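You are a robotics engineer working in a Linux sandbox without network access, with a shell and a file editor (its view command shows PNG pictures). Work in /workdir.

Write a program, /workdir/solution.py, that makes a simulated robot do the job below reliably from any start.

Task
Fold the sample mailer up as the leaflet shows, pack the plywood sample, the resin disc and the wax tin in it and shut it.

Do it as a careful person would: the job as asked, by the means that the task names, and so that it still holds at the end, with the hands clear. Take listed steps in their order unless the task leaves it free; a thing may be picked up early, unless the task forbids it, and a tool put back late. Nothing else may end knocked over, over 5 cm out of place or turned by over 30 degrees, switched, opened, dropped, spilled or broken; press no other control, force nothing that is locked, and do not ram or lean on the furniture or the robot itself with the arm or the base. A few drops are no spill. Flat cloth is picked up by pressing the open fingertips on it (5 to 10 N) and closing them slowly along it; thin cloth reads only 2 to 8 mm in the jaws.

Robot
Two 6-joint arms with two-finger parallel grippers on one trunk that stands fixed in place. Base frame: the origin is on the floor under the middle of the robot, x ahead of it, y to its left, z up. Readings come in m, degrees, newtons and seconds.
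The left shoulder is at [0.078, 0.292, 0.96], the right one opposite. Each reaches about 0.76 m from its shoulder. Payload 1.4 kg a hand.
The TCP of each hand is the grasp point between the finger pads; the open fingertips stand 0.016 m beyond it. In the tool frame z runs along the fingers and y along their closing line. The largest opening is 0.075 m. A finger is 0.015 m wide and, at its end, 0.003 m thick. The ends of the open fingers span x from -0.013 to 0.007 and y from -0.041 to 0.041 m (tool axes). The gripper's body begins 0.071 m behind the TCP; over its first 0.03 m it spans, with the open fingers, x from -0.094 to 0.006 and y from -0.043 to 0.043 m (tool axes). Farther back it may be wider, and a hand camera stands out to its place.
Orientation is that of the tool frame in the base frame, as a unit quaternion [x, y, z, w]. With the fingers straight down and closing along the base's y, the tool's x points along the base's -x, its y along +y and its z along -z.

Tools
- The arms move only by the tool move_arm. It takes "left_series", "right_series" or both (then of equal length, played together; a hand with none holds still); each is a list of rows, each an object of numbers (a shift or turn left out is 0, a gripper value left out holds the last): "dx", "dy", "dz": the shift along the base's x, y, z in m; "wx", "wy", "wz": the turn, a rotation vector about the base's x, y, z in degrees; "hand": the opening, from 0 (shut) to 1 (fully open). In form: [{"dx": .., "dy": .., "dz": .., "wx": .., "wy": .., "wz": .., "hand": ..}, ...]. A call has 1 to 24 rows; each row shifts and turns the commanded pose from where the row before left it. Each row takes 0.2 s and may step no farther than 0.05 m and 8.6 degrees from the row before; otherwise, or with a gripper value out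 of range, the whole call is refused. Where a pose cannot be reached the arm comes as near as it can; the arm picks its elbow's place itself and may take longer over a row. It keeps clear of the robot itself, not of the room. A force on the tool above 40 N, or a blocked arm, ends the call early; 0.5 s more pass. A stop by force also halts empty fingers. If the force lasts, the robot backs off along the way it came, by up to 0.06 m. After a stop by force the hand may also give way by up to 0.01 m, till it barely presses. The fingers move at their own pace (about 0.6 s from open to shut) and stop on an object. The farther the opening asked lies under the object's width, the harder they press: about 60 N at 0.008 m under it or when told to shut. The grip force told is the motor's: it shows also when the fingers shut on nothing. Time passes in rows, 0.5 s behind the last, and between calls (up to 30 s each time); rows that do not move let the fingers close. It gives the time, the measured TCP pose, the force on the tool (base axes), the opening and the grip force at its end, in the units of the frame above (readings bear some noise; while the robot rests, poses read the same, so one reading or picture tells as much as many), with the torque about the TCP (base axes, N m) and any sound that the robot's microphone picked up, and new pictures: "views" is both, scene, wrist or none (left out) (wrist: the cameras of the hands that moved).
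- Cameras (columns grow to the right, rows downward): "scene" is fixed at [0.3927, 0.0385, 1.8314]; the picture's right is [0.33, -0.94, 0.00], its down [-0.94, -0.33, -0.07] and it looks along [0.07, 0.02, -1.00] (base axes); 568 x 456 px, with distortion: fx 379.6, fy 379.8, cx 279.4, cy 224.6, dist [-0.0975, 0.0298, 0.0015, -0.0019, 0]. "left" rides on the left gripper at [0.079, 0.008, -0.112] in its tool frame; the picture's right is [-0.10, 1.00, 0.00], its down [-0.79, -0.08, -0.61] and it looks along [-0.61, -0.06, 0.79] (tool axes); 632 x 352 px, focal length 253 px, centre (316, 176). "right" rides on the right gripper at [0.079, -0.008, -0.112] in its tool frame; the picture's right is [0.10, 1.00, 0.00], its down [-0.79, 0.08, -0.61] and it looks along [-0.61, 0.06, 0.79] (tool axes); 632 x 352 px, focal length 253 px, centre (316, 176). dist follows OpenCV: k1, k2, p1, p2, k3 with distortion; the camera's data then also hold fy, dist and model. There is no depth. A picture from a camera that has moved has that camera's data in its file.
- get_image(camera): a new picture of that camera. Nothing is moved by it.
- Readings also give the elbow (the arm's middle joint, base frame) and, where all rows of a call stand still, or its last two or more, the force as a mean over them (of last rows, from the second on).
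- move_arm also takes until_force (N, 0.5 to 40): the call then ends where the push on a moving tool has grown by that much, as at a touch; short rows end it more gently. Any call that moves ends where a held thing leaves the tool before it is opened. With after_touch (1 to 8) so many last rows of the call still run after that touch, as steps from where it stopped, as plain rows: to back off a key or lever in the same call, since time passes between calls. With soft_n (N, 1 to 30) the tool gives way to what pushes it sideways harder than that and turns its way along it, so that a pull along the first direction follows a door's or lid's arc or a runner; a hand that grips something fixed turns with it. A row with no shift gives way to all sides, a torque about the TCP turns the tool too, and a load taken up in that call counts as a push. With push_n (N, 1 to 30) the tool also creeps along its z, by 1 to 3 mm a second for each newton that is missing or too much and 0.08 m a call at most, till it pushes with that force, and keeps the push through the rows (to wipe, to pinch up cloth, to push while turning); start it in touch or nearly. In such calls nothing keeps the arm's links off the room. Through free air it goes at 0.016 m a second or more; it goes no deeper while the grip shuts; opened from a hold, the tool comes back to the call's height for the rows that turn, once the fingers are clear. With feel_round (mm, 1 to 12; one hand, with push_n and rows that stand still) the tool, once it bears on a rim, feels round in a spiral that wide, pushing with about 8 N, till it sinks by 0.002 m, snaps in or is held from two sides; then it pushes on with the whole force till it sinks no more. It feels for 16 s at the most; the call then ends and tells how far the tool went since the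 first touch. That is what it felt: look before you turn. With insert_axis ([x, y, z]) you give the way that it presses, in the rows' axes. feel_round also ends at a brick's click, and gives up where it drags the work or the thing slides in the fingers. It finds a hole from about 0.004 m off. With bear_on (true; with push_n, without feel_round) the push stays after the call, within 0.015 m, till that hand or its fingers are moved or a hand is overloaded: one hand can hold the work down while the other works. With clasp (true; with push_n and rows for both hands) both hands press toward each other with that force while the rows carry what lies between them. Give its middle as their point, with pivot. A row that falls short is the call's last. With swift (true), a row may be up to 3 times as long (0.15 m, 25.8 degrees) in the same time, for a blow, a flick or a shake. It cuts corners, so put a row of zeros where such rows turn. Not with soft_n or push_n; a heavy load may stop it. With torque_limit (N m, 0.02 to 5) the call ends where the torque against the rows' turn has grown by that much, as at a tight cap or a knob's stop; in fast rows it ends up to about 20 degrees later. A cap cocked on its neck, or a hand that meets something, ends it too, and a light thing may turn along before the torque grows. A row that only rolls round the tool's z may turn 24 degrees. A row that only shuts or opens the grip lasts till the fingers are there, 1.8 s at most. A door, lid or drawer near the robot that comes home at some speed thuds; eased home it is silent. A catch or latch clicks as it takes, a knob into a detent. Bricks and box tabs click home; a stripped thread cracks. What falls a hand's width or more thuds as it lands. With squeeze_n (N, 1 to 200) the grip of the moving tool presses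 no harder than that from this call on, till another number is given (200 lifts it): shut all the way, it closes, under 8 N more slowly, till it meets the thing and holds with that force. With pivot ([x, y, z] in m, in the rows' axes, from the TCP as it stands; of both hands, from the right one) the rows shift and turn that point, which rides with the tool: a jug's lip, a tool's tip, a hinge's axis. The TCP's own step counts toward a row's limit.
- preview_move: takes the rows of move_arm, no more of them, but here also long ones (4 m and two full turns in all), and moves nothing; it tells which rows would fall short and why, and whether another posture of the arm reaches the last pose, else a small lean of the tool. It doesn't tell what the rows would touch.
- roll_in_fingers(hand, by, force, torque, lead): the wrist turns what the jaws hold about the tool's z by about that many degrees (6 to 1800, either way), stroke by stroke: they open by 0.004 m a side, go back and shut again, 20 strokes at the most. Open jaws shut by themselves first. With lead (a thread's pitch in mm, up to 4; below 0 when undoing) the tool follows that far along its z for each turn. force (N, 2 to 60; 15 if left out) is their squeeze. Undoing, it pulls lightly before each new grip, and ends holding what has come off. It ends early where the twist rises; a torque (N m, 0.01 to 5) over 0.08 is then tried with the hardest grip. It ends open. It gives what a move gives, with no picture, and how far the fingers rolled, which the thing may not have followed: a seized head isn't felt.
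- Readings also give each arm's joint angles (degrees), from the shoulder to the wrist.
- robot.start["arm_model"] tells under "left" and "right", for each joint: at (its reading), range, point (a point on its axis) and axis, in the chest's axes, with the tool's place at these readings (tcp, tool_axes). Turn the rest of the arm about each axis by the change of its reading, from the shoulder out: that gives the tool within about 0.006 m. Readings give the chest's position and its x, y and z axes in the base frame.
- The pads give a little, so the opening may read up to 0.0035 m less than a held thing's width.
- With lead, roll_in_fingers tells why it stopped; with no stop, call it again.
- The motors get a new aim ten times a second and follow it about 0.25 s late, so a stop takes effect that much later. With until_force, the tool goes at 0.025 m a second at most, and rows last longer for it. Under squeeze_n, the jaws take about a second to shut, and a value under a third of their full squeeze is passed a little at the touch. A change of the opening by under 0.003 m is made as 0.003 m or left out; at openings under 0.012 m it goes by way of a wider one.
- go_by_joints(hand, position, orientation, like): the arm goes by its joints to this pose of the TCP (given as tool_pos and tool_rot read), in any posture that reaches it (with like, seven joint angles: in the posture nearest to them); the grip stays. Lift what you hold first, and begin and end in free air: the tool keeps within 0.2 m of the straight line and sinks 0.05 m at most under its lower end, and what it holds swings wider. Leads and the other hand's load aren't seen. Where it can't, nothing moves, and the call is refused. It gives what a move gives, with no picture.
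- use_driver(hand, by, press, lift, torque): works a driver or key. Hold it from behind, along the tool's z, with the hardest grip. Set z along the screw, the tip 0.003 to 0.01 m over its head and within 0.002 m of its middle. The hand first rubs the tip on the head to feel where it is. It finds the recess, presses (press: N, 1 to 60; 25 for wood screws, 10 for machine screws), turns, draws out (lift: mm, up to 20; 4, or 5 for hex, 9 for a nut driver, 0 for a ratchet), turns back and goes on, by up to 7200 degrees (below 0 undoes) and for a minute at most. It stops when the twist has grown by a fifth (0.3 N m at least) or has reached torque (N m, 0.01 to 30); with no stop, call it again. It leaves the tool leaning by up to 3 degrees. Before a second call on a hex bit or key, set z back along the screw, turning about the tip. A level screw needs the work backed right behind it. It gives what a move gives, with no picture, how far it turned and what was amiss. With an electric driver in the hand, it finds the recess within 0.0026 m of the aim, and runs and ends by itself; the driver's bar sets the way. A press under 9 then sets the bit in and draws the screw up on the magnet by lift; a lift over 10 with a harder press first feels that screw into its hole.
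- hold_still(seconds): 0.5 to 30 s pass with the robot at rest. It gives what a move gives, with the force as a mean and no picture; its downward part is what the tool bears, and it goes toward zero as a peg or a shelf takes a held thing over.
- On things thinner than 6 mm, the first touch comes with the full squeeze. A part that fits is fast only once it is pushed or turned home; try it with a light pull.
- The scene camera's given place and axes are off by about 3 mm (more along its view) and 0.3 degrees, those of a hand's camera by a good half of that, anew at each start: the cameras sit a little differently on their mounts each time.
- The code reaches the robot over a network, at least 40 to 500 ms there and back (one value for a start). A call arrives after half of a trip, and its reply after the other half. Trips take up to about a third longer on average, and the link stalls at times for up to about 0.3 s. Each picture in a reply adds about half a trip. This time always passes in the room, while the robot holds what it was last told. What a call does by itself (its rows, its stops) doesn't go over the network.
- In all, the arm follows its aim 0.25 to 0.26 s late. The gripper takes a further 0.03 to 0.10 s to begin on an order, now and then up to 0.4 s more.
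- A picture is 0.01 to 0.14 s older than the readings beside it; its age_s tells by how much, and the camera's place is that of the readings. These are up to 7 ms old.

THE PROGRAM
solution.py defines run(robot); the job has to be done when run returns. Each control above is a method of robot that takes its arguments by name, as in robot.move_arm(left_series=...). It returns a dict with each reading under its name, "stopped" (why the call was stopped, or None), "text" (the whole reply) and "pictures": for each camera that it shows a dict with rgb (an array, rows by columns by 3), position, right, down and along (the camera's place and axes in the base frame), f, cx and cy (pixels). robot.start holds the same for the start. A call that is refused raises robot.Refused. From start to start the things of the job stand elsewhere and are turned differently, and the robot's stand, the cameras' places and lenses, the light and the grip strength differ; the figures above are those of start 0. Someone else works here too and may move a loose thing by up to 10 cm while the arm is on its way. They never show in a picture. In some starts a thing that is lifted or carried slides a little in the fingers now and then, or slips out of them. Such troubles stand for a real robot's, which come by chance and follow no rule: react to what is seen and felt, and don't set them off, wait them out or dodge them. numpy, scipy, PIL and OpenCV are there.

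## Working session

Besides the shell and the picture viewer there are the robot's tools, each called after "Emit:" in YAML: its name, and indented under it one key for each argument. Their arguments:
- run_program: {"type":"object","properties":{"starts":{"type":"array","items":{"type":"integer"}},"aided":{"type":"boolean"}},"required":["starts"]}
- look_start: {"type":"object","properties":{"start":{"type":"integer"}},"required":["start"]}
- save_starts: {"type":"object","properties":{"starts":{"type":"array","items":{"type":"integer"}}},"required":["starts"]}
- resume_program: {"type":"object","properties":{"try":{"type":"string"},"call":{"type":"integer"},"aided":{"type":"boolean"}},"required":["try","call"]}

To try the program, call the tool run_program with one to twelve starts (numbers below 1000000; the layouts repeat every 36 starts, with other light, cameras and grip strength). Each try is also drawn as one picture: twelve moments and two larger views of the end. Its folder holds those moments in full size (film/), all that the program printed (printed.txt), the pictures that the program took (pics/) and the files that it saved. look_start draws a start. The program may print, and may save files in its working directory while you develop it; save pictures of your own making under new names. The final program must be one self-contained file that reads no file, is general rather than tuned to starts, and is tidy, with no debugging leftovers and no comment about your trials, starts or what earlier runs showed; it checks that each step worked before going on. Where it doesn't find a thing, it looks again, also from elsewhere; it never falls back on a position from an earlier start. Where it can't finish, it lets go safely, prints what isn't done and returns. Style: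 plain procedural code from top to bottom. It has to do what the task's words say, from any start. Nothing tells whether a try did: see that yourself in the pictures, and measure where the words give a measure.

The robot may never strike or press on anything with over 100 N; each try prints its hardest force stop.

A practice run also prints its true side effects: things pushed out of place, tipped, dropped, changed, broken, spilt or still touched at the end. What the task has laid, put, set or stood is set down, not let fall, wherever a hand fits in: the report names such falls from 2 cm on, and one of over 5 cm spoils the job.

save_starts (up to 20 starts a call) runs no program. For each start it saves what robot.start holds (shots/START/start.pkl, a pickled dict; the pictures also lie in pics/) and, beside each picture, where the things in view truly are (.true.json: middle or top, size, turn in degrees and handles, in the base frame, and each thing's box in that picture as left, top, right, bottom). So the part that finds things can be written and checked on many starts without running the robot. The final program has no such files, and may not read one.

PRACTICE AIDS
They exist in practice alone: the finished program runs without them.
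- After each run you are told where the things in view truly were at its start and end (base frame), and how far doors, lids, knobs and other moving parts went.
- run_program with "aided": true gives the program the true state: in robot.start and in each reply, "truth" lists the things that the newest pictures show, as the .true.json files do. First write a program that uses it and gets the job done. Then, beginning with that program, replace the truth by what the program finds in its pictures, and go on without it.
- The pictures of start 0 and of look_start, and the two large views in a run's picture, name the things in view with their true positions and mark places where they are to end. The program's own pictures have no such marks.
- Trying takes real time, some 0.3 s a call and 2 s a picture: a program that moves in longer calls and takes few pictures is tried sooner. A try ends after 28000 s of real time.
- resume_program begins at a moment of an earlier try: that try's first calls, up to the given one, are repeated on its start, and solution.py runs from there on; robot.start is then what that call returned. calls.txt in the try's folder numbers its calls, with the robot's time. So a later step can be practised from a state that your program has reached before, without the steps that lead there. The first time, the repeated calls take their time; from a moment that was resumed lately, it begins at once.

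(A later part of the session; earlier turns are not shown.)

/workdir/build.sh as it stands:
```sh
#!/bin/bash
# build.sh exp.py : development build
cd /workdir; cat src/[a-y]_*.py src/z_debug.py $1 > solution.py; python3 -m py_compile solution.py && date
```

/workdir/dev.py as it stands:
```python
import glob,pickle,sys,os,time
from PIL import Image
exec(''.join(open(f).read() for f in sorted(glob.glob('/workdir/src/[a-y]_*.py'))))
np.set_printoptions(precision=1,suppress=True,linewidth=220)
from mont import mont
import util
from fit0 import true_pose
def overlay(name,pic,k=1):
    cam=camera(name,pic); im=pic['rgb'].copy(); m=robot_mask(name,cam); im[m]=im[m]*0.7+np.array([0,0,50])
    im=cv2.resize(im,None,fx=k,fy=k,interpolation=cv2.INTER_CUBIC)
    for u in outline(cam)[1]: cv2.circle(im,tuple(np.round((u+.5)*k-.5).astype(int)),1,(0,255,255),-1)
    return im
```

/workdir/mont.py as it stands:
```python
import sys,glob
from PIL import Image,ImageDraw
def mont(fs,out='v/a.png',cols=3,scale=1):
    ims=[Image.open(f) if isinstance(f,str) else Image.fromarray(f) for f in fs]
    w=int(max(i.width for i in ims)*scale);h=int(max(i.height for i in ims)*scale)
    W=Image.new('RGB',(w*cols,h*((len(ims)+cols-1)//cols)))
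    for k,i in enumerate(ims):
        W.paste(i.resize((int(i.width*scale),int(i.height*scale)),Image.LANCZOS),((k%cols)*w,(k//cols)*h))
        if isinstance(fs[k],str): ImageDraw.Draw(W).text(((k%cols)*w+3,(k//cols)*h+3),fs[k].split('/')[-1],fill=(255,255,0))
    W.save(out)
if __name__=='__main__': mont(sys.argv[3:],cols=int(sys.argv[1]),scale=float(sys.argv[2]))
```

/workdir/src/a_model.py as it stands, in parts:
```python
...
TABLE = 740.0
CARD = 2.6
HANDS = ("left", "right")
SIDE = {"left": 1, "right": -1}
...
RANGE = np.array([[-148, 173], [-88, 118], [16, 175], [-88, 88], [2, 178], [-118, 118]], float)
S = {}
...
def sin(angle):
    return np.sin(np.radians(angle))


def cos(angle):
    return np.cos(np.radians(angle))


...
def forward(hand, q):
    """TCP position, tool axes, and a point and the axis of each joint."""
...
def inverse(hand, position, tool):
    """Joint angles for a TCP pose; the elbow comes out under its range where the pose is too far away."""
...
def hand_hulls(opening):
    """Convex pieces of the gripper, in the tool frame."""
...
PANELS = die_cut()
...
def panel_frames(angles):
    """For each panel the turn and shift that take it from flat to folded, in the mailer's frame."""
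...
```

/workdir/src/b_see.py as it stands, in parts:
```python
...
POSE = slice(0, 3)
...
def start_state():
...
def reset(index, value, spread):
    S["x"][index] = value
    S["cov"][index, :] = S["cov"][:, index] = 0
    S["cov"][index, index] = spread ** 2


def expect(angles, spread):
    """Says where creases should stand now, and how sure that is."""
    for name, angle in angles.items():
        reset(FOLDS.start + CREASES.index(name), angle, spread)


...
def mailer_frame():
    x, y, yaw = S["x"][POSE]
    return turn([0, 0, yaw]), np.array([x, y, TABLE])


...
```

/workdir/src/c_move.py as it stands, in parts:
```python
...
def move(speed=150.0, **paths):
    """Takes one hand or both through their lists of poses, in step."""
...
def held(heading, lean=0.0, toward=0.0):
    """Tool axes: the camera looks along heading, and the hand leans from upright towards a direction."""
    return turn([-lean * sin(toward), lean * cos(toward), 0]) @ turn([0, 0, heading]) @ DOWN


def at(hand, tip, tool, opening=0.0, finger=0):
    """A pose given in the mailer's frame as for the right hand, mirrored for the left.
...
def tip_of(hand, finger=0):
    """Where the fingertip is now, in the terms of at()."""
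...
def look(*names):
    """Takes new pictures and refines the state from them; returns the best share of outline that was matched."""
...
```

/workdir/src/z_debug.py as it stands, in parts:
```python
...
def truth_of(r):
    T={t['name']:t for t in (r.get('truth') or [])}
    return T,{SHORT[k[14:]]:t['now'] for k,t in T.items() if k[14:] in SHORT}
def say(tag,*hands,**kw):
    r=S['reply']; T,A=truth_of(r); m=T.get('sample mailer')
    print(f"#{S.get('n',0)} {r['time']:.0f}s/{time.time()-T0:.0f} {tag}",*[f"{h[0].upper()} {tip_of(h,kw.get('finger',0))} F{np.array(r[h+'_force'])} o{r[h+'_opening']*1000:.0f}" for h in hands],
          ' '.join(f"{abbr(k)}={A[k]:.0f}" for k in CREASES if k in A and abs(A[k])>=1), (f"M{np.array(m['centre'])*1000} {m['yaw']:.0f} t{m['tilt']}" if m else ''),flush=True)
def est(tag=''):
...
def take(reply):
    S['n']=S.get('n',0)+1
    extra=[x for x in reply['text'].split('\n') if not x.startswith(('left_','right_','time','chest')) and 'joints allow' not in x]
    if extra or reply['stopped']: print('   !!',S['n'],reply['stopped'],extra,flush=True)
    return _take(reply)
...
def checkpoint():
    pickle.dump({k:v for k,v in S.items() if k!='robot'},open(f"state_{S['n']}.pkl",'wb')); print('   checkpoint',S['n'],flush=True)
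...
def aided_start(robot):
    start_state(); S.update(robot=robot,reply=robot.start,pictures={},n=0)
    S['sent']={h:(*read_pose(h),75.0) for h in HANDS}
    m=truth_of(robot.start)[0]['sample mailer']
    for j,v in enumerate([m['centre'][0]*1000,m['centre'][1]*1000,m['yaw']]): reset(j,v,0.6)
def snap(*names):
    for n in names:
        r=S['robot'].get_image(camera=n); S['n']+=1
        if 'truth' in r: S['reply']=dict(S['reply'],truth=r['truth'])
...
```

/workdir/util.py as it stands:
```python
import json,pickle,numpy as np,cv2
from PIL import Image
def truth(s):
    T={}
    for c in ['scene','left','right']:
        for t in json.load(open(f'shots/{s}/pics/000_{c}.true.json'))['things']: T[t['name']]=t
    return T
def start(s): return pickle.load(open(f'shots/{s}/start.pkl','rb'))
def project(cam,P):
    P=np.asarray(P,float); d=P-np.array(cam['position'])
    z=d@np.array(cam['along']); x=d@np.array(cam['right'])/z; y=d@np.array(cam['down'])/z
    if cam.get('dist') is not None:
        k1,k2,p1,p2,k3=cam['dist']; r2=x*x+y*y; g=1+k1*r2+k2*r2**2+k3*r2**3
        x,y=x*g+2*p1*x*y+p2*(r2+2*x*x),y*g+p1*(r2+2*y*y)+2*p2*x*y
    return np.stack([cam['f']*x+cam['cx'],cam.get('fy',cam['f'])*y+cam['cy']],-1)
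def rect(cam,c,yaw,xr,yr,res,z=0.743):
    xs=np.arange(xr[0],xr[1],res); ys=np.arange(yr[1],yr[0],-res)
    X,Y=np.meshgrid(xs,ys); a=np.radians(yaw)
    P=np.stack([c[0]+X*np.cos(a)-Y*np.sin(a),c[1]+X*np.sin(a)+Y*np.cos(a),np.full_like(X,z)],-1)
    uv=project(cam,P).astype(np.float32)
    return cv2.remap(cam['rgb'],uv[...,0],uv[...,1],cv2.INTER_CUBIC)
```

View /workdir/v/a.png

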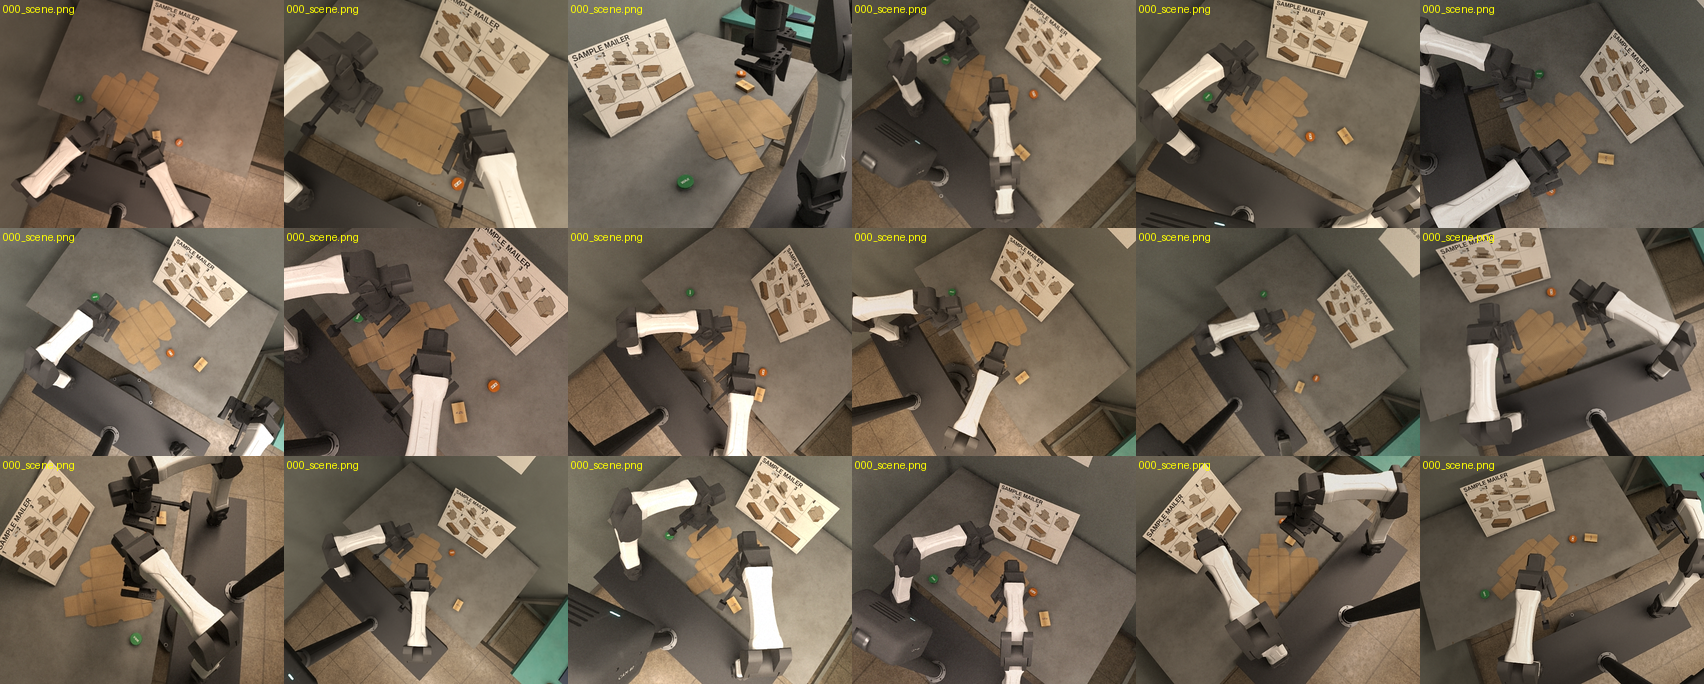

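```bash
cd /workdir && cat > exp.py <<'E'
def touch(hand, P, finger=0, z=4.0):
    while z>-12:
        move(speed=30, **{hand:[P(z)]})
        got=tip_of(hand,finger)[2]; say(f'  touch {z}',hand,finger=finger)
        if got-z>2.5: return got+0.37*(got-z)
        z-=3
    return z
def experiment(robot):
    aided_start(robot)
    both=lambda *a,**k:{h:[at(h,*a,**k)] for h in HANDS}
    move(**both((150,0,120),held(100),0)); look('left','right')
    move(**both((140,0,50),held(180,10,0),0)); look('left','right')
    H=held(90,30,0)
    move(right=[at('right',(65,15,40),H),at('right',(65,15,10),H)]); look('right')
    z0=touch('right',lambda z:at('right',(65,15,z),H)); print('right z0',z0)
    move(right=[at('right',(65,15,z0-5),H)],speed=30); say('press','right'); checkpoint()
    lean=15
    T=held(180,lean,270); f=1 if (T@[0,1,0])[1]<0 else -1
    P=lambda y,z:at('left',(45,y,z),T,30,f)
    move(left=[P(-113,40),P(-113,11)]); look('left'); say(f'LEAN {lean}','left',finger=f)
    z0=touch('left',lambda z:P(-113,z),f); print('left z0',z0)
    move(left=[P(-113,z0),P(-104,z0)],speed=15); say('slide','left',finger=f)
    move(left=[P(-100,z0)],speed=15); say('push','left',finger=f)
    move(left=[P(-97,z0)],speed=15); say('push','left',finger=f)
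    arc=lambda a,r:P(-46.5-r*cos(a),z0+r*sin(a))
    move(left=[arc(5,50)],speed=15); say('up5','left',finger=f)
    move(left=[arc(12,50)],speed=15); say('up12','left',finger=f)
    snap('left')
    move(left=[arc(a,49) for a in (20,30)],speed=60); say('30','left',finger=f)
    for top in (45,70,90,110,130):
        move(left=[arc(a,48) for a in range(top-30,top+1,10)]*1,speed=60); say(f'arc {top}','left',finger=f)
        move(left=[arc(a,48) for a in range(top-10,top-51,-10) if a>5],speed=60); say(f'back','left',finger=f)
    take(robot.hold_still(seconds=5)); say('wait')
    snap('left')
E
./build.sh exp.py
```

```text
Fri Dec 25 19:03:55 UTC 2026
```

Emit:
run_program:
  starts: [15]
  aided: true

```text
start 15: the program ran to its end; ended at 48 s after 35 calls; force stops 0; side effects: sample box is still touched; picture: runs/007_start15/film.png
truly, at the start (base frame, m): sample mailer middle [0.393, 0.075, 0.741], turned -89.0 degrees; plywood sample middle [0.452, -0.227, 0.749], turned -45.0 degrees; sample mailer inside top [0.397, 0.075, 0.743], turned -89.0 degrees; resin disc middle [0.531, -0.104, 0.748], turned 92.0 degrees; wax tin middle [0.273, 0.337, 0.749], turned 83.0 degrees; sample mailer right front ear middle [0.32, -0.041, 0.741], turned to -0.0 degrees (shut 90.0, open 0.0); sample mailer left front ear middle [0.318, 0.189, 0.741], turned to -0.0 degrees (shut 90.0, open 0.0); sample mailer left outer wall middle [0.392, 0.202, 0.741], turned to -0.0 degrees (shut 90.0, open 0.0); sample mailer right outer wall middle [0.394, -0.053, 0.741], turned to -0.0 degrees (shut 90.0, open 0.0); sample mailer right wall top middle [0.395, -0.085, 0.741], turned to -0.0 degrees (shut 90.0, open 0.0); sample mailer left wall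 top middle [0.392, 0.235, 0.741], turned to -0.0 degrees (shut 90.0, open 0.0); sample mailer right inner wall middle [0.395, -0.116, 0.741], turned to -0.0 degrees (shut 90.0, open 0.0); sample mailer front wall middle [0.318, 0.074, 0.741], turned to 0.0 degrees (shut 90.0, open 0.0); sample mailer left inner wall middle [0.391, 0.266, 0.741], turned to -0.0 degrees (shut 90.0, open 0.0); sample mailer left back ear middle [0.466, 0.191, 0.741], turned to 0.0 degrees (shut 90.0, open 0.0); sample mailer back wall middle [0.469, 0.076, 0.741], turned to -0.0 degrees (shut 90.0, open 0.0)
truly, at the end (base frame, m): sample mailer middle [0.396, 0.076, 0.741], turned -91.0 degrees; plywood sample middle [0.452, -0.227, 0.749], turned -45.0 degrees; sample mailer inside top [0.4, 0.076, 0.743], turned -91.0 degrees; resin disc middle [0.531, -0.104, 0.748], turned 92.0 degrees; wax tin middle [0.273, 0.337, 0.749], turned 83.0 degrees; sample mailer right outer wall middle [0.394, -0.052, 0.742], turned to 0.0 degrees (shut 90.0, open 0.0); sample mailer right back ear middle [0.468, -0.04, 0.742], turned to 0.0 degrees (shut 90.0, open 0.0); sample mailer front wall middle [0.321, 0.077, 0.742], turned to 0.3 degrees (shut 90.0, open 0.0); sample mailer right wall top middle [0.393, -0.084, 0.742], turned to -0.0 degrees (shut 90.0, open 0.0); sample mailer right front ear middle [0.32, -0.038, 0.742], turned to 0.0 degrees (shut 90.0, open 0.0); sample mailer left front ear middle [0.324, 0.192, 0.742], turned to 0.0 degrees (shut 90.0, open 0.0); sample mailer back wall middle [0.472, 0.074, 0.741], turned to 0.0 degrees (shut 90.0, open 0.0); sample mailer left outer wall middle [0.398, 0.203, 0.741], turned to -0.0 degrees (shut 90.0, open 0.0); sample mailer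 right inner wall middle [0.393, -0.115, 0.742], turned to -0.0 degrees (shut 90.0, open 0.0); sample mailer left wall top middle [0.399, 0.236, 0.742], turned to -0.0 degrees (shut 90.0, open 0.0); sample mailer right lid wing middle [0.543, -0.035, 0.742], turned to 0.0 degrees (shut 90.0, open 0.0)
truly, parts that move: sample mailer right front ear turns from 90 (shut) to 0 (open) degrees: -0 at the start, -0 to -0 on the way, 0 at the end; sample mailer left front ear turns from 90 (shut) to 0 (open) degrees: -0 at the start, -0 to -0 on the way, 0 at the end; sample mailer left outer wall turns from 90 (shut) to 0 (open) degrees: -0 at the start, -0 to -0 on the way, -0 at the end; sample mailer right outer wall turns from 90 (shut) to 0 (open) degrees: -0 at the start, -0 to -0 on the way, 0 at the end; sample mailer right wall top turns from 90 (shut) to 0 (open) degrees: -0 at the start, -0 to -0 on the way, -0 at the end; sample mailer left wall top turns from 90 (shut) to 0 (open) degrees: -0 at the start, -0 to -0 on the way, -0 at the end; sample mailer right inner wall turns from 90 (shut) to 0 (open) degrees: -0 at the start, -0 to -0 on the way, -0 at the end; sample mailer front wall turns from 90 (shut) to 0 (open) degrees: 0 at the start, 0 to 0.4 on the way, 0.3 at the end
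#9 10s/14   touch 4.0 R [63.8 14.7  5.2] F[ 2.   0.9 -0.1] o0  M[393.  75. 741.] -89 t0
#10 11s/16   touch 1.0 R [64.6 14.5  1.8] F[-2.7 -0.3  0.8] o0  M[393.  75. 741.] -89 t0
#11 12s/17   touch -2.0 R [63.9 14.2  0.6] F[-3.4 -1.5  4.5] o0  M[393.  75. 741.] -89 t0
right z0 1.5790689395669915
#12 13s/18 press R [63.  13.1  1.1] F[ 1.7 -0.7  3.6] o0  M[393.  75. 741.] -89 t0
   checkpoint 12
#14 15s/23 LEAN 15 L [  44.8 -111.2   12.5] F[-0.3 -0.3  2.4] o30  M[393.  75. 741.] -89 t0
#15 16s/25   touch 4.0 L [  45.7 -112.2    4.5] F[ 0.5 -2.2  9.6] o30  M[393.  75. 741.] -89 t0
#16 17s/27   touch 1.0 L [  46.2 -112.     4. ] F[-4.1 -0.8 19. ] o30  M[393.  75. 741.] -89 t0
left z0 5.151575386490316
#17 19s/31 slide L [  45.3 -105.3    5.7] F[-2.7  1.   0.8] o30  M[393.  75. 741.] -90 t0
#18 20s/33 push L [  46.8 -103.7    5.2] F[-4.3  1.5  4. ] o30  M[394.  75. 741.] -90 t0
#19 21s/35 push L [  46.9 -103.6    5.1] F[-4.6  0.4  6.1] o30  M[394.  75. 741.] -90 t0
#20 22s/37 up5 L [  47.5 -100.8    7.9] F[-0.2 -1.1 -1. ] o30  M[396.  76. 741.] -91 t0
#21 24s/39 up12 L [ 43.6 -96.9  14.4] F[ 0.  -0.6 -2.4] o30  M[396.  76. 741.] -91 t0
#23 25s/42 30 L [ 44.3 -90.2  28.4] F[-1.7  0.1 -1.2] o30  M[396.  76. 741.] -91 t0
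#24 27s/45 arc 45 L [ 44.5 -82.   39.9] F[-1.1 -0.9 -2.3] o30  M[396.  76. 741.] -91 t0
#25 28s/47 back L [ 44.6 -92.   18.1] F[ 0.4 -1.2 -1.1] o30  M[396.  76. 741.] -91 t0
#26 30s/50 arc 70 L [ 44.5 -61.7  50.2] F[-3.5  3.7  0.8] o30  M[396.  76. 741.] -91 t0
#27 31s/53 back L [ 45.8 -90.9  22.6] F[-0.2 -0.2  0.7] o30  M[396.  76. 741.] -91 t0
#28 33s/56 arc 90 L [ 44.8 -46.6  52.5] F[-1.7  1.5  0.7] o30  M[396.  76. 741.] -91 t0
#29 35s/60 back L [ 42.8 -82.6  36.4] F[ 1.5 -1.3  0.5] o30  M[396.  76. 741.] -91 t0
#30 37s/63 arc 110 L [ 44.7 -27.5  50.7] F[-2.3  2.1 -0.2] o30  M[396.  76. 741.] -91 t0
#31 38s/66 back L [ 45.6 -69.6  46.4] F[ 3.1 -3.7 -1.7] o30  M[396.  76. 741.] -91 t0
#32 40s/70 arc 130 L [ 45.9 -15.4  42.6] F[-2.7  2.2  1.1] o30  M[396.  76. 741.] -91 t0
#33 42s/73 back L [ 45.2 -54.8  52.3] F[ 2.9 -3.7 -1.9] o30  M[396.  76. 741.] -91 t0
#34 48s/82 wait  M[396.  76. 741.] -91 t0
```

```bash
cd /workdir && sed -i 's/if abs(A\[k\])>=1/XX/; s/f"{abbr(k)}={A\[k\]:.0f}" for k in CREASES if k in A and abs(A\[k\])>=1/f"{abbr(k)}={A[k]:.1f}" for k in CREASES if k in A and abs(A[k])>=0.3/' src/z_debug.py && cat >> src/z_debug.py <<'E'
def touch(hand, P, finger=0, z=6.0):
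    while z>-14:
        move(speed=30, **{hand:[P(z)]})
        got=tip_of(hand,finger)[2]
        if got-z>2.5: say(f'  touch {z}',hand,finger=finger); return got+0.37*(got-z)
        z-=3
    return z
E
cat > exp.py <<'E'
def experiment(robot):
    aided_start(robot)
    both=lambda *a,**k:{h:[at(h,*a,**k)] for h in HANDS}
    move(**both((150,0,120),held(100),0)); look('left','right')
    move(**both((140,0,50),held(180,10,0),0)); look('left','right')
    H=held(90,0,0)
    move(right=[at('right',(40,20,40),H),at('right',(40,20,12),H)]); look('right')
    z0=touch('right',lambda z:at('right',(40,20,z),H)); print('right z0',z0)
    move(right=[at('right',(40,20,z0-6),H)],speed=30); say('press','right'); checkpoint()
    for head,lean,op,push in ((90,0,30,3),(90,15,30,3),(90,15,30,7),(90,35,30,4),(90,25,0,4),(180,35,0,4)):
        T=held(head,lean,0); f=1 if (T@[0,1,0])[0]>0 else -1
        P=lambda u,z:at('left',(u,-25,z),T,op,f)
        move(left=[P(230,40),P(230,13)]); say(f'LEAN {head} {lean} {op} {push}','left',finger=f)
        z0=touch('left',lambda z:P(230,z),f); print('left z0',z0)
        move(left=[P(230,z0),P(219,z0)],speed=15); say('slide','left',finger=f)
        move(left=[P(219-push,z0)],speed=15); say('push','left',finger=f); snap('left')
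        for up in (2,4,8,20):
            move(left=[P(219-push-up*up/240,z0+up)],speed=15); say(f'up{up}','left',finger=f)
        move(left=[P(235,z0+20),P(235,40)])
E
./build.sh exp.py
```

```text
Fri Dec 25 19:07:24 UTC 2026
```

Emit:
run_program:
  starts: [15]
  aided: true

```text
start 15: the program ran to its end; ended at 100 s after 89 calls; force stops 0; side effects: sample box is still touched; picture: runs/008_start15/film.png
truly, at the start (base frame, m): sample mailer middle [0.393, 0.075, 0.741], turned -89.0 degrees; plywood sample middle [0.452, -0.227, 0.749], turned -45.0 degrees; sample mailer inside top [0.397, 0.075, 0.743], turned -89.0 degrees; resin disc middle [0.531, -0.104, 0.748], turned 92.0 degrees; wax tin middle [0.273, 0.337, 0.749], turned 83.0 degrees; sample mailer right front ear middle [0.32, -0.041, 0.741], turned to -0.0 degrees (shut 90.0, open 0.0); sample mailer left front ear middle [0.318, 0.189, 0.741], turned to -0.0 degrees (shut 90.0, open 0.0); sample mailer left outer wall middle [0.392, 0.202, 0.741], turned to -0.0 degrees (shut 90.0, open 0.0); sample mailer right outer wall middle [0.394, -0.053, 0.741], turned to -0.0 degrees (shut 90.0, open 0.0); sample mailer right wall top middle [0.395, -0.085, 0.741], turned to -0.0 degrees (shut 90.0, open 0.0); sample mailer left wall top middle [0.392, 0.235, 0.741], turned to -0.0 degrees (shut 90.0, open 0.0); sample mailer right inner wall middle [0.395, -0.116, 0.741], turned to -0.0 degrees (shut 90.0, open 0.0); sample mailer front wall middle [0.318, 0.074, 0.741], turned to 0.0 degrees (shut 90.0, open 0.0); sample mailer left inner wall middle [0.391, 0.266, 0.741], turned to -0.0 degrees (shut 90.0, open 0.0); sample mailer left back ear middle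 [0.466, 0.191, 0.741], turned to 0.0 degrees (shut 90.0, open 0.0); sample mailer back wall middle [0.469, 0.076, 0.741], turned to -0.0 degrees (shut 90.0, open 0.0)
truly, at the end (base frame, m): sample mailer middle [0.393, 0.075, 0.741], turned -89.0 degrees; plywood sample middle [0.452, -0.227, 0.749], turned -45.0 degrees; sample mailer inside top [0.397, 0.075, 0.743], turned -89.0 degrees; resin disc middle [0.531, -0.104, 0.748], turned 92.0 degrees; wax tin middle [0.273, 0.337, 0.749], turned 83.0 degrees; sample mailer back wall middle [0.469, 0.075, 0.741], turned to 0.0 degrees (shut 90.0, open 0.0); sample mailer left inner wall middle [0.391, 0.266, 0.742], turned to 0.0 degrees (shut 90.0, open 0.0); sample mailer right outer wall middle [0.394, -0.053, 0.741], turned to 0.0 degrees (shut 90.0, open 0.0); sample mailer right back ear middle [0.468, -0.04, 0.741], turned to 0.0 degrees (shut 90.0, open 0.0); sample mailer left wall top middle [0.391, 0.235, 0.742], turned to -0.1 degrees (shut 90.0, open 0.0); sample mailer front wall middle [0.318, 0.074, 0.741], turned to 0.0 degrees (shut 90.0, open 0.0); sample mailer right front ear middle [0.32, -0.041, 0.742], turned to 0.0 degrees (shut 90.0, open 0.0); sample mailer right wall top middle [0.395, -0.085, 0.742], turned to -0.0 degrees (shut 90.0, open 0.0); sample mailer left outer wall middle [0.392, 0.202, 0.742], turned to 0.0 degrees (shut 90.0, open 0.0); sample mailer lid middle [0.543, 0.076, 0.742], turned to -0.0 degrees (shut 90.0, open 0.0); sample mailer left front ear middle [0.318, 0.189, 0.742], turned to 0.0 degrees (shut 90.0, open 0.0)
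truly, parts that move: sample mailer right front ear turns from 90 (shut) to 0 (open) degrees: -0 at the start, -0 to -0 on the way, 0 at the end; sample mailer left front ear turns from 90 (shut) to 0 (open) degrees: -0 at the start, -0 to -0 on the way, 0 at the end; sample mailer left outer wall turns from 90 (shut) to 0 (open) degrees: -0 at the start, -0 to 5.6 on the way, 0 at the end; sample mailer right outer wall turns from 90 (shut) to 0 (open) degrees: -0 at the start, -0 to -0 on the way, 0 at the end; sample mailer right wall top turns from 90 (shut) to 0 (open) degrees: -0 at the start, -0 to -0 on the way, -0 at the end; sample mailer left wall top turns from 90 (shut) to 0 (open) degrees: -0 at the start, -0.1 to 3.8 on the way, -0.1 at the end; sample mailer right inner wall turns from 90 (shut) to 0 (open) degrees: -0 at the start, -0 to -0 on the way, -0 at the end; sample mailer front wall turns from 90 (shut) to 0 (open) degrees: 0 at the start, 0 to 0 on the way, 0 at the end
/105 LEAN 90 35 30 4 L [229.  -25.4  13.9] F[-1.6 -0.9  1.1] o30 LT=0.7 LI=0.9 M[393.  75. 741.] -89 t0
#56 62s/111   touch -3.0 L [228.6 -25.3   1.4] F[0.8 0.6 7.2] o30 LT=0.7 LI=0.8 M[393.  75. 741.] -89 t0
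left z0 3.045130157963242
#57 64s/116 slide L [218.3 -25.2   3.6] F[ 2.4  1.9 -1.6] o30 LT=0.7 LI=0.8 M[393.  75. 741.] -89 t0
#58 65s/118 push L [217.5 -24.6   2.5] F[1.3 4.  0.1] o30 LT=0.3 LI=0.4 M[393.  75. 741.] -89 t0
#60 66s/121 up2 L [217.6 -24.4   3.2] F[ 1.   3.3 -1.1] o30 LT=0.3 LI=0.4 M[393.  75. 741.] -89 t0
#61 67s/123 up4 L [217.9 -24.4   4.8] F[ 1.3  2.3 -2. ] o30 LO=0.9 LT=0.3 LI=0.4 M[393.  75. 741.] -89 t0
#62 68s/126 up8 L [216.5 -24.5  10. ] F[ 0.   0.5 -1.6] o30 LO=0.7 LT=0.8 LI=0.6 M[393.  75. 741.] -89 t0
#63 70s/129 up20 L [213.7 -25.5  22.1] F[-0.3  0.7 -2.3] o30 LO=0.7 LT=0.8 LI=0.6 M[393.  75. 741.] -89 t0
#65 72s/133 LEAN 90 25 0 4 L [229.7 -24.4  13.5] F[-1.4  0.8  2.6] o0 LO=0.7 LT=0.8 LI=0.6 M[393.  75. 741.] -89 t0
#69 76s/140   touch -3.0 L [229.6 -24.4   0.7] F[-1.2  0.6  4.4] o0 LO=0.7 LT=0.8 LI=0.6 M[393.  75. 741.] -89 t0
left z0 2.093922741611734
#70 78s/143 slide L [219.7 -25.1   2.6] F[ 1.6  1.5 -1.1] o0 LO=0.4 LT=0.8 LI=0.6 M[393.  75. 741.] -89 t0
#71 79s/146 push L [218.8 -25.3   1.3] F[1.6 5.3 0.3] o0 LT=0.6 LI=0.6 M[393.  75. 741.] -89 t0
#73 80s/149 up2 L [219.  -25.4   2.3] F[ 1.3  4.6 -1. ] o0 LO=0.3 LT=0.6 LI=0.6 M[393.  75. 741.] -89 t0
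#74 81s/151 up4 L [219.1 -25.3   3.7] F[-0.2  2.5 -1.7] o0 LO=1.0 LT=0.6 LI=0.6 M[393.  75. 741.] -89 t0
#75 82s/153 up8 L [218.9 -25.1   7.9] F[ 1.6  3.8 -2.7] o0 LO=2.5 LT=1.0 LI=0.8 M[393.  75. 741.] -89 t0
#76 84s/156 up20 L [217.5 -25.7  19.8] F[ 0.   2.2 -1.1] o0 LO=5.6 LT=3.8 LI=3.3 M[393.  75. 741.] -89 t0
#78 88s/165 LEAN 180 35 0 4 L [230.3 -25.1  15. ] F[-0.6 -0.9  3.1] o0 LT=0.6 LI=0.8 M[393.  75. 741.] -89 t0
#81 91s/171   touch 0.0 L [229.2 -24.4   3.5] F[-0.4  0.9  7.9] o0 LT=0.6 LI=0.8 M[393.  75. 741.] -89 t0
left z0 4.825492036333624
#82 93s/174 slide L [217.9 -25.8   4.8] F[ 0.1  0.9 -1.5] o0 LT=0.4 LI=0.5 M[393.  75. 741.] -89 t0
#83 94s/177 push L [215.1 -25.    5.6] F[ 1.9  3.6 -1.9] o0  M[393.  75. 741.] -89 t0
#85 95s/181 up2 L [215.9 -24.8   7.5] F[ 0.2  0.3 -1.1] o0  M[393.  75. 741.] -89 t0
#86 96s/183 up4 L [215.3 -23.9   9.1] F[-0.8  0.3 -1.5] o0  M[393.  75. 741.] -89 t0
#87 97s/185 up8 L [214.6 -24.   12. ] F[ 2.4  1.1 -1.5] o0  M[393.  75. 741.] -89 t0
#88 99s/188 up20 L [212.3 -24.8  24.6] F[ 1.8  1.6 -1.4] o0  M[393.  75. 741.] -89 t0
```

```bash
cd /workdir && cut -c1-170 runs/008_start15/printed.txt | head -42
```

```text
#12 13s/19   touch -3.0 R [38.4 19.3  2.2] F[5.5 3.3 7.1] o0  M[393.  75. 741.] -89 t0
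right z0 4.170981792244464
#13 14s/20 press R [38.5 19.4  2.5] F[3.1 2.1 6.2] o0  M[393.  75. 741.] -89 t0
   checkpoint 13
#14 17s/26 LEAN 90 0 30 3 L [231.7 -25.3  14.3] F[-2.1 -0.3  2.2] o30  M[393.  75. 741.] -89 t0
#17 20s/32   touch 0.0 L [231.1 -24.5   2.5] F[-1.2 -0.5  6.5] o30  M[393.  75. 741.] -89 t0
left z0 3.453285995112185
#18 22s/35 slide L [219.7 -24.    3.7] F[-1.5  0.6  1.3] o30  M[393.  75. 741.] -89 t0
#19 23s/37 push L [217.7 -23.8   3.3] F[-0.6  0.5  0.4] o30  M[393.  75. 741.] -89 t0
#21 24s/40 up2 L [217.5 -24.3   4.8] F[ 1.7  0.1 -1.8] o30  M[393.  75. 741.] -89 t0
#22 25s/42 up4 L [216.9 -24.    7. ] F[ 0.6  0.3 -1.8] o30  M[393.  75. 741.] -89 t0
#23 26s/43 up8 L [215.9 -24.4   9.8] F[ 0.2  0.  -1.4] o30  M[393.  75. 741.] -89 t0
#24 28s/46 up20 L [214.2 -24.7  22.9] F[ 1.   0.3 -3.2] o30  M[393.  75. 741.] -89 t0
#26 30s/52 LEAN 90 15 30 3 L [230.2 -24.7  13.6] F[-0.7  0.1  2.1] o30  M[393.  75. 741.] -89 t0
#30 34s/58   touch -3.0 L [230.3 -25.1   0.4] F[-0.1  0.2 10.5] o30  M[393.  75. 741.] -89 t0
left z0 1.6526724596355244
#31 36s/62 slide L [221.3 -25.3   1.6] F[ 0.5  1.5 -0.3] o30  M[393.  75. 741.] -89 t0
#32 37s/64 push L [219.1 -26.    1.9] F[ 3.1  0.5 -2.1] o30  M[393.  75. 741.] -89 t0
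#34 38s/67 up2 L [218.2 -25.4   2.4] F[ 0.6  0.9 -1.3] o30  M[393.  75. 741.] -89 t0
#35 39s/68 up4 L [218.3 -25.2   4.5] F[-0.2 -0.2 -1.4] o30  M[393.  75. 741.] -89 t0
#36 40s/71 up8 L [217.3 -24.6   8.3] F[ 0.2  0.5 -3.7] o30  M[393.  75. 741.] -89 t0
#37 42s/73 up20 L [216.3 -24.2  20.5] F[ 1.4  0.5 -1. ] o30  M[393.  75. 741.] -89 t0
#39 44s/77 LEAN 90 15 30 7 L [231.9 -25.4  13.7] F[-0.6  0.4  2.3] o30  M[393.  75. 741.] -89 t0
#43 48s/84   touch -3.0 L [231.1 -24.9   0.3] F[-0.6  0.4 10.9] o30  M[393.  75. 741.] -89 t0
left z0 1.5291640191237683
#44 49s/87 slide L [225.8 -24.7   1.3] F[4.7 1.9 2.4] o30  M[393.  75. 741.] -89 t0
#45 51s/90 push L [217.  -26.    2.1] F[ 4.5  2.7 -3.2] o30  M[393.  75. 741.] -89 t0
#47 52s/93 up2 L [217.1 -25.8   3.2] F[ 2.8  2.9 -1.7] o30 LO=0.5 M[393.  75. 741.] -89 t0
#48 53s/95 up4 L [217.1 -25.8   4.4] F[ 1.4  2.5 -1.3] o30 LO=1.1 M[393.  75. 741.] -89 t0
#49 54s/97 up8 L [217.  -26.    8.2] F[ 0.7  2.7 -2.4] o30 LO=2.2 LT=0.9 LI=0.6 M[393.  75. 741.] -89 t0
#50 56s/100 up20 L [215.3 -25.7  20.5] F[ 0.9  3.2 -1.5] o30 LO=5.3 LT=3.7 LI=3.3 M[393.  75. 741.] -89 t0
#52 58s/105 LEAN 90 35 30 4 L [229.  -25.4  13.9] F[-1.6 -0.9  1.1] o30 LT=0.7 LI=0.9 M[393.  75. 741.] -89 t0
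#56 62s/111   touch -3.0 L [228.6 -25.3   1.4] F[0.8 0.6 7.2] o30 LT=0.7 LI=0.8 M[393.  75. 741.] -89 t0
left z0 3.045130157963242
#57 64s/116 slide L [218.3 -25.2   3.6] F[ 2.4  1.9 -1.6] o30 LT=0.7 LI=0.8 M[393.  75. 741.] -89 t0
#58 65s/118 push L [217.5 -24.6   2.5] F[1.3 4.  0.1] o30 LT=0.3 LI=0.4 M[393.  75. 741.] -89 t0
#60 66s/121 up2 L [217.6 -24.4   3.2] F[ 1.   3.3 -1.1] o30 LT=0.3 LI=0.4 M[393.  75. 741.] -89 t0
#61 67s/123 up4 L [217.9 -24.4   4.8] F[ 1.3  2.3 -2. ] o30 LO=0.9 LT=0.3 LI=0.4 M[393.  75. 741.] -89 t0
#62 68s/126 up8 L [216.5 -24.5  10. ] F[ 0.   0.5 -1.6] o30 LO=0.7 LT=0.8 LI=0.6 M[393.  75. 741.] -89 t0
#63 70s/129 up20 L [213.7 -25.5  22.1] F[-0.3  0.7 -2.3] o30 LO=0.7 LT=0.8 LI=0.6 M[393.  75. 741.] -89 t0
#65 72s/133 LEAN 90 25 0 4 L [229.7 -24.4  13.5] F[-1.4  0.8  2.6] o0 LO=0.7 LT=0.8 LI=0.6 M[393.  75. 741.] -89 t0
#69 76s/140   touch -3.0 L [229.6 -24.4   0.7] F[-1.2  0.6  4.4] o0 LO=0.7 LT=0.8 LI=0.6 M[393.  75. 741.] -89 t0
```

```bash
cd /workdir
cat > chk.py <<'E'
# offline clearance checks
exec(open('/workdir/dev.py').read())
from scipy.spatial import cKDTree, ConvexHull
def hull_pts(P,step=5):
    out=[]
    for tri in ConvexHull(P,qhull_options='QJ').simplices:
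        a,b,c=P[tri]; n=int(max(np.linalg.norm(a-b),np.linalg.norm(a-c),np.linalg.norm(b-c))/step)+1
        for i in range(n+1):
            for j in range(n+1-i): out.append(a+(b-a)*i/n+(c-a)*j/n)
    out=np.array(out); return out[np.unique(np.round(out/3),axis=0,return_index=True)[1]]
_HP={}
def hand_pts(op):
    op=round(op/3)*3
    if op not in _HP:
        H=hand_hulls(op); _HP[op]=(hull_pts(H[0],7),np.vstack([hull_pts(h,4) for h in H[1:]]))
    return _HP[op]
def line(a,b,r,n=10): return np.c_[np.linspace(a,b,n),np.full(n,r)]
def arm_spheres(hand,pose):
    p,t,op=pose; q=inverse(hand,p,t); _,_,J,_=forward(hand,q); body,fing=hand_pts(op); s=SIDE[hand]
    L=lambda v:p+t@np.array(v,float)
    return {'finger':np.c_[p+fing@t.T,np.zeros(len(fing))],'body':np.c_[p+body@t.T,np.zeros(len(body))],
      'motor':line(L([-44,0,-125]),J[4],38),'cam':line(L([0,0,-130]),L([85,8*s,-120]),16),'wrist':line(J[4],J[3],45),'fore':line(J[2],J[3],42,20),'upper':line(J[1],J[2],45,20)}
def gap(A,B):
    if A[0,3]==0 and B[0,3]==0: return cKDTree(A[:,:3]).query(B[:,:3])[0].min()
    return cKDTree(A[:,:3]).query(B[:,:3])[0].min()-A[0,3]-B[0,3]
def hands_gap(pl,pr):
    A,B=arm_spheres('left',pl),arm_spheres('right',pr)
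    return min((gap(a,b),ka,kb) for ka,a in A.items() for kb,b in B.items())
def chest_gap(hand,pose):
    A=arm_spheres(hand,pose); best=[]
    for k,a in A.items():
        if k in('upper',): continue
        d=np.maximum(0,np.maximum(np.array([-130,-400,860])-a[:,:3],a[:,:3]-[125,400,920])); best.append(((np.linalg.norm(d,axis=1)-a[:,3]).min(),k))
    return min(best)
def table_gap(hand,pose):
    return min(((a[:,2]-a[:,3]).min()-TABLE,k) for k,a in arm_spheres(hand,pose).items() if k!='finger')
def panel_gaps(hand,pose,angles,limit=10):
    r,o=mailer_frame(); F=panel_frames(angles); out={}
    A=arm_spheres(hand,pose)
    for n,(a,b) in F.items():
        poly=PANELS[n][3][:,:2]; e=np.roll(poly,-1,0)-poly; nn=np.c_[e[:,1],-e[:,0]]/np.linalg.norm(e,axis=1)[:,None]
        if n=='front': poly=poly[[0,-3,-2,-1]]; e=np.roll(poly,-1,0)-poly; nn=np.c_[e[:,1],-e[:,0]]/np.linalg.norm(e,axis=1)[:,None]
        for k,P in A.items():
            l=((P[:,:3]-o)@r-b)@a
            d2=((l[:,None,:2]-poly)*nn).sum(2).max(1); dz=abs(l[:,2]-CARD/2)-CARD/2
            d=np.where((d2<0)&(dz<0),np.maximum(d2,dz),np.hypot(np.maximum(d2,0),np.maximum(dz,0)))-P[:,3]
            if d.min()<limit: out[n+'/'+k]=round(float(d.min()))
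    return out
def place(x,y,yaw):
    start_state(); S['x'][POSE]=x,y,yaw
def report(tag,angles=None,**poses):
    txt=tag+': '
    for h,p in poses.items():
        q=inverse(h,p[0],p[1]); m=np.minimum(q-RANGE[:,0],RANGE[:,1]-q); c=chest_gap(h,p); t=table_gap(h,p)
        txt+=f"{h[0].upper()} m{m.min():.0f}(j{m.argmin()+1})"+(f" chest{c[0]:.0f}{c[1]}" if c[0]<60 else '')+(f" table{t[0]:.0f}{t[1]}" if t[0]<30 else '')+' '
        if angles is not None: txt+=str(panel_gaps(h,p,angles))+' '
    if len(poses)==2:
        g=hands_gap(poses['left'],poses['right']); txt+=f"hands {g[0]:.0f} {g[1]}-{g[2]}"
    print(txt)
E
cat > d1.py <<'E'
exec(open('chk.py').read())
place(393,75,-89)
for lean in (15,30,45):
    T=held(180,lean,270); f=1 if (T@[0,1,0])[1]<0 else -1
    report(f'old lean {lean}',left=at('left',(45,-113,11),T,30,f))
T=held(180,15,270)
for hold in (at('right',(20,35,2),held(180,15,90)),at('right',(0,35,2),held(135,20,45)),at('right',(20,35,2),held(200,20,70))):
  for a in (0,90,120):
    report(f'front {a}',{'front':a},left=at('left',(22,-46.5-50*cos(a),50*sin(a)),T,30,f),right=hold)
print('lid right')
for x,y,yaw in ((380,0,180),(380,60,180),(420,0,180),(350,0,-135)):
  place(x,y,yaw)
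  T=held(180,15,90); f=1 if (T@[0,1,0])[1]>0 else -1
  hold=at('left',(0,-30,2),held(0,20,270))
  report(f'{x,y,yaw} scoop',right=at('right',(0,250,0),T,30,f),left=hold)
  report(f'   over',{'back':120},right=at('right',(0,25,40),held(180,30,90),0),left=hold)
E
python3 d1.py
```

```text
old lean 15: L m43(j3) 
old lean 30: L m34(j3) chest30wrist 
old lean 45: L m27(j3) chest-13wrist 
front 0: L m50(j3) {'front/finger': -1} R m-2(j4) {'bottom/finger': -1, 'back/finger': 7} hands 33 wrist-fore
front 90: L m60(j4) {'front/finger': -1} R m-2(j4) {'bottom/finger': -1, 'back/finger': 7} hands -8 wrist-fore
front 120: L m60(j4) {'front/finger': -1} R m-2(j4) {'bottom/finger': -1, 'back/finger': 7} hands -24 wrist-fore
front 0: L m50(j3) {'front/finger': -1} R m-2(j3) {'bottom/finger': -1, 'back/finger': 2} hands 63 wrist-fore
front 90: L m60(j4) {'front/finger': -1} R m-2(j3) {'bottom/finger': -1, 'back/finger': 2} hands 25 wrist-fore
front 120: L m60(j4) {'front/finger': -1} R m-2(j3) {'bottom/finger': -1, 'back/finger': 2} hands 6 body-cam
front 0: L m50(j3) {'front/finger': -1} R m-2(j3) {'bottom/finger': -1, 'back/finger': 5} hands 45 wrist-fore
front 90: L m60(j4) {'front/finger': -1} R m-2(j3) {'bottom/finger': -1, 'back/finger': 5} hands 5 wrist-fore
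front 120: L m60(j4) {'front/finger': -1} R m-2(j3) {'bottom/finger': -1, 'back/finger': 5} hands -10 wrist-fore
lid right
(380, 0, 180) scoop: R m56(j4) L m61(j4) hands 232 body-body
   over: R m62(j5) {'back/finger': -1, 'lid/finger': 8} L m61(j4) {'bottom/finger': -1, 'lid/body': 0, 'flap/body': 2, 'flap/motor': -2, 'flap/wrist': -7, 'left wing/body': 1} hands 55 body-finger
(380, 60, 180) scoop: R m58(j4) L m62(j4) hands 232 body-body
   over: R m63(j4) {'back/finger': -1, 'lid/finger': 8} L m62(j4) {'bottom/finger': -1, 'lid/body': 0, 'flap/body': 2, 'flap/motor': -2, 'flap/wrist': -7, 'left wing/body': 1} hands 55 body-finger
(420, 0, 180) scoop: R m50(j4) L m54(j4) hands 232 body-body
   over: R m57(j4) {'back/finger': -1, 'lid/finger': 8} L m54(j4) {'bottom/finger': -1, 'lid/body': 0, 'flap/body': 2, 'flap/motor': -2, 'flap/wrist': -7, 'left wing/body': 1} hands 55 body-finger
(350, 0, -135) scoop: R m-2(j3) L m34(j6) hands 209 cam-upper
   over: R m24(j4) {'back/finger': -1, 'lid/finger': 8} L m34(j6) {'bottom/finger': -1, 'lid/body': 0, 'flap/body': 2, 'flap/motor': -2, 'flap/wrist': -7, 'left wing/body': 1} hands 55 body-finger
```

```bash
cd /workdir && cat >> src/z_debug.py <<'E'
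def sync():
    """aided: take mailer pose and folds from the truth"""
    T,A=truth_of(S['reply']); m=T.get('sample mailer')
    if m:
        for j,v in enumerate([m['centre'][0]*1000,m['centre'][1]*1000,m['yaw']]): reset(j,v,0.6)
    expect(A,0.5)
E
cat > exp.py <<'E'
def experiment(robot):
    aided_start(robot)
    both=lambda *a,**k:{h:[at(h,*a,**k)] for h in HANDS}
    move(**both((150,0,120),held(100),0)); look('left','right')
    move(**both((140,0,50),held(180,10,0),0)); look('left','right')
    move(right=[at('right',(230,0,120),held(130),0)])
    H=held(180)
    move(left=[at('left',(0,0,50),H,75),at('left',(0,0,14),H,75)]); look('left'); say('over','left')
    move(left=[at('left',(0,0,2),H,75)],speed=30); say('press','left')
    move(left=[at('left',(0,0,-1),H,75)],speed=30); say('press','left')
    start=S['x'][POSE].copy(); goal=np.array([385,20,0.])
    for k in (0.25,0.5,0.75,1):
        S['x'][POSE]=start+(goal-start)*k
        move(left=[at('left',(0,0,-1),H,75)],speed=60); say(f'drag {S["x"][POSE]}','left')
    move(left=[at('left',(0,0,50),H,75)]); snap('scene'); say('end','left'); sync(); checkpoint()
E
./build.sh exp.py
```

```text
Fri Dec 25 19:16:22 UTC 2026
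```

Emit:
run_program:
  starts: [15]
  aided: true

```text
start 15: the program ran to its end; ended at 19 s after 17 calls; force stops 0; side effects: none; picture: runs/009_start15/film.png
truly, at the start (base frame, m): sample mailer middle [0.393, 0.075, 0.741], turned -89.0 degrees; plywood sample middle [0.452, -0.227, 0.749], turned -45.0 degrees; sample mailer inside top [0.397, 0.075, 0.743], turned -89.0 degrees; resin disc middle [0.531, -0.104, 0.748], turned 92.0 degrees; wax tin middle [0.273, 0.337, 0.749], turned 83.0 degrees; sample mailer right front ear middle [0.32, -0.041, 0.741], turned to -0.0 degrees (shut 90.0, open 0.0); sample mailer left front ear middle [0.318, 0.189, 0.741], turned to -0.0 degrees (shut 90.0, open 0.0); sample mailer left outer wall middle [0.392, 0.202, 0.741], turned to -0.0 degrees (shut 90.0, open 0.0); sample mailer right outer wall middle [0.394, -0.053, 0.741], turned to -0.0 degrees (shut 90.0, open 0.0); sample mailer right wall top middle [0.395, -0.085, 0.741], turned to -0.0 degrees (shut 90.0, open 0.0); sample mailer left wall top middle [0.392, 0.235, 0.741], turned to -0.0 degrees (shut 90.0, open 0.0); sample mailer right inner wall middle [0.395, -0.116, 0.741], turned to -0.0 degrees (shut 90.0, open 0.0); sample mailer front wall middle [0.318, 0.074, 0.741], turned to 0.0 degrees (shut 90.0, open 0.0); sample mailer left inner wall middle [0.391, 0.266, 0.741], turned to -0.0 degrees (shut 90.0, open 0.0); sample mailer left back ear middle [0.466, 0.191, 0.741], turned to 0.0 degrees (shut 90.0, open 0.0); sample mailer back wall middle [0.469, 0.076, 0.741], turned to -0.0 degrees (shut 90.0, open 0.0)
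truly, at the end (base frame, m): sample mailer middle [0.404, 0.031, 0.742], turned -85.0 degrees; plywood sample middle [0.452, -0.227, 0.749], turned -45.0 degrees; sample mailer inside top [0.408, 0.032, 0.743], turned -85.0 degrees; resin disc middle [0.531, -0.104, 0.748], turned 92.0 degrees; wax tin middle [0.273, 0.337, 0.749], turned 83.0 degrees; sample mailer front wall middle [0.329, 0.025, 0.742], turned to 0.1 degrees (shut 90.0, open 0.0); sample mailer back wall middle [0.479, 0.038, 0.742], turned to 0.0 degrees (shut 90.0, open 0.0); sample mailer right front ear middle [0.34, -0.089, 0.742], turned to 0.0 degrees (shut 90.0, open 0.0); sample mailer right outer wall middle [0.414, -0.096, 0.742], turned to 0.2 degrees (shut 90.0, open 0.0); sample mailer right inner wall middle [0.419, -0.159, 0.742], turned to -0.0 degrees (shut 90.0, open 0.0); sample mailer right wall top middle [0.417, -0.128, 0.742], turned to -0.0 degrees (shut 90.0, open 0.0); sample mailer left front ear middle [0.321, 0.14, 0.742], turned to 0.0 degrees (shut 90.0, open 0.0); sample mailer left outer wall middle [0.393, 0.158, 0.742], turned to 0.0 degrees (shut 90.0, open 0.0); sample mailer right back ear middle [0.487, -0.077, 0.742], turned to 0.0 degrees (shut 90.0, open 0.0); sample mailer left back ear middle [0.468, 0.152, 0.742], turned to 0.1 degrees (shut 90.0, open 0.0); sample mailer left wall top middle [0.391, 0.191, 0.742], turned to 0.0 degrees (shut 90.0, open 0.0)
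truly, parts that move: sample mailer right front ear turns from 90 (shut) to 0 (open) degrees: -0 at the start, -0 to -0 on the way, 0 at the end; sample mailer left front ear turns from 90 (shut) to 0 (open) degrees: -0 at the start, -0 to -0 on the way, 0 at the end; sample mailer left outer wall turns from 90 (shut) to 0 (open) degrees: -0 at the start, -0 to -0 on the way, 0 at the end; sample mailer right outer wall turns from 90 (shut) to 0 (open) degrees: -0 at the start, -0 to 0.3 on the way, 0.2 at the end; sample mailer right wall top turns from 90 (shut) to 0 (open) degrees: -0 at the start, -0 to -0 on the way, -0 at the end; sample mailer left wall top turns from 90 (shut) to 0 (open) degrees: -0 at the start, -0 to -0 on the way, 0 at the end; sample mailer right inner wall turns from 90 (shut) to 0 (open) degrees: -0 at the start, -0 to -0 on the way, -0 at the end; sample mailer front wall turns from 90 (shut) to 0 (open) degrees: 0 at the start, 0 to 0.1 on the way, 0.1 at the end
#9 10s/14 over L [-0.1  2.1 11.4] F[ 3.3 -3.1 -0.6] o75  M[393.  75. 741.] -89 t0
#10 11s/16 press L [-0.7  1.2  3.3] F[-1.7  1.3  4.7] o75  M[393.  75. 741.] -89 t0
#11 12s/18 press L [-0.1  1.2  2.9] F[ 4.1 -3.7  9.4] o75  M[393.  75. 741.] -89 t0
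#12 14s/21 drag [391.2  61.5 -66.6] L [13.1  1.5  3.6] F[-2.9  4.8  4.6] o75  M[392.  68. 742.] -89 t0
#13 15s/24 drag [389.1  47.7 -44.4] L [15.3  3.2  4.1] F[-6.7  7.6  4.2] o75  M[393.  54. 741.] -88 t0
#14 16s/28 drag [387.1  33.8 -22.2] L [16.5  7.9  4.7] F[-4.2  4.3  6.6] o75 RO=0.3 M[398.  41. 742.] -86 t0
#15 18s/31 drag [385.  20.   0.] L [17.7 16.   5.5] F[-5.5  5.3  8.2] o75  M[403.  33. 741.] -86 t0
#17 19s/34 end L [-0.8 -0.  48.8] F[-0.5 -0.6 -1.7] o75  M[404.  31. 742.] -85 t0
   checkpoint 17
```

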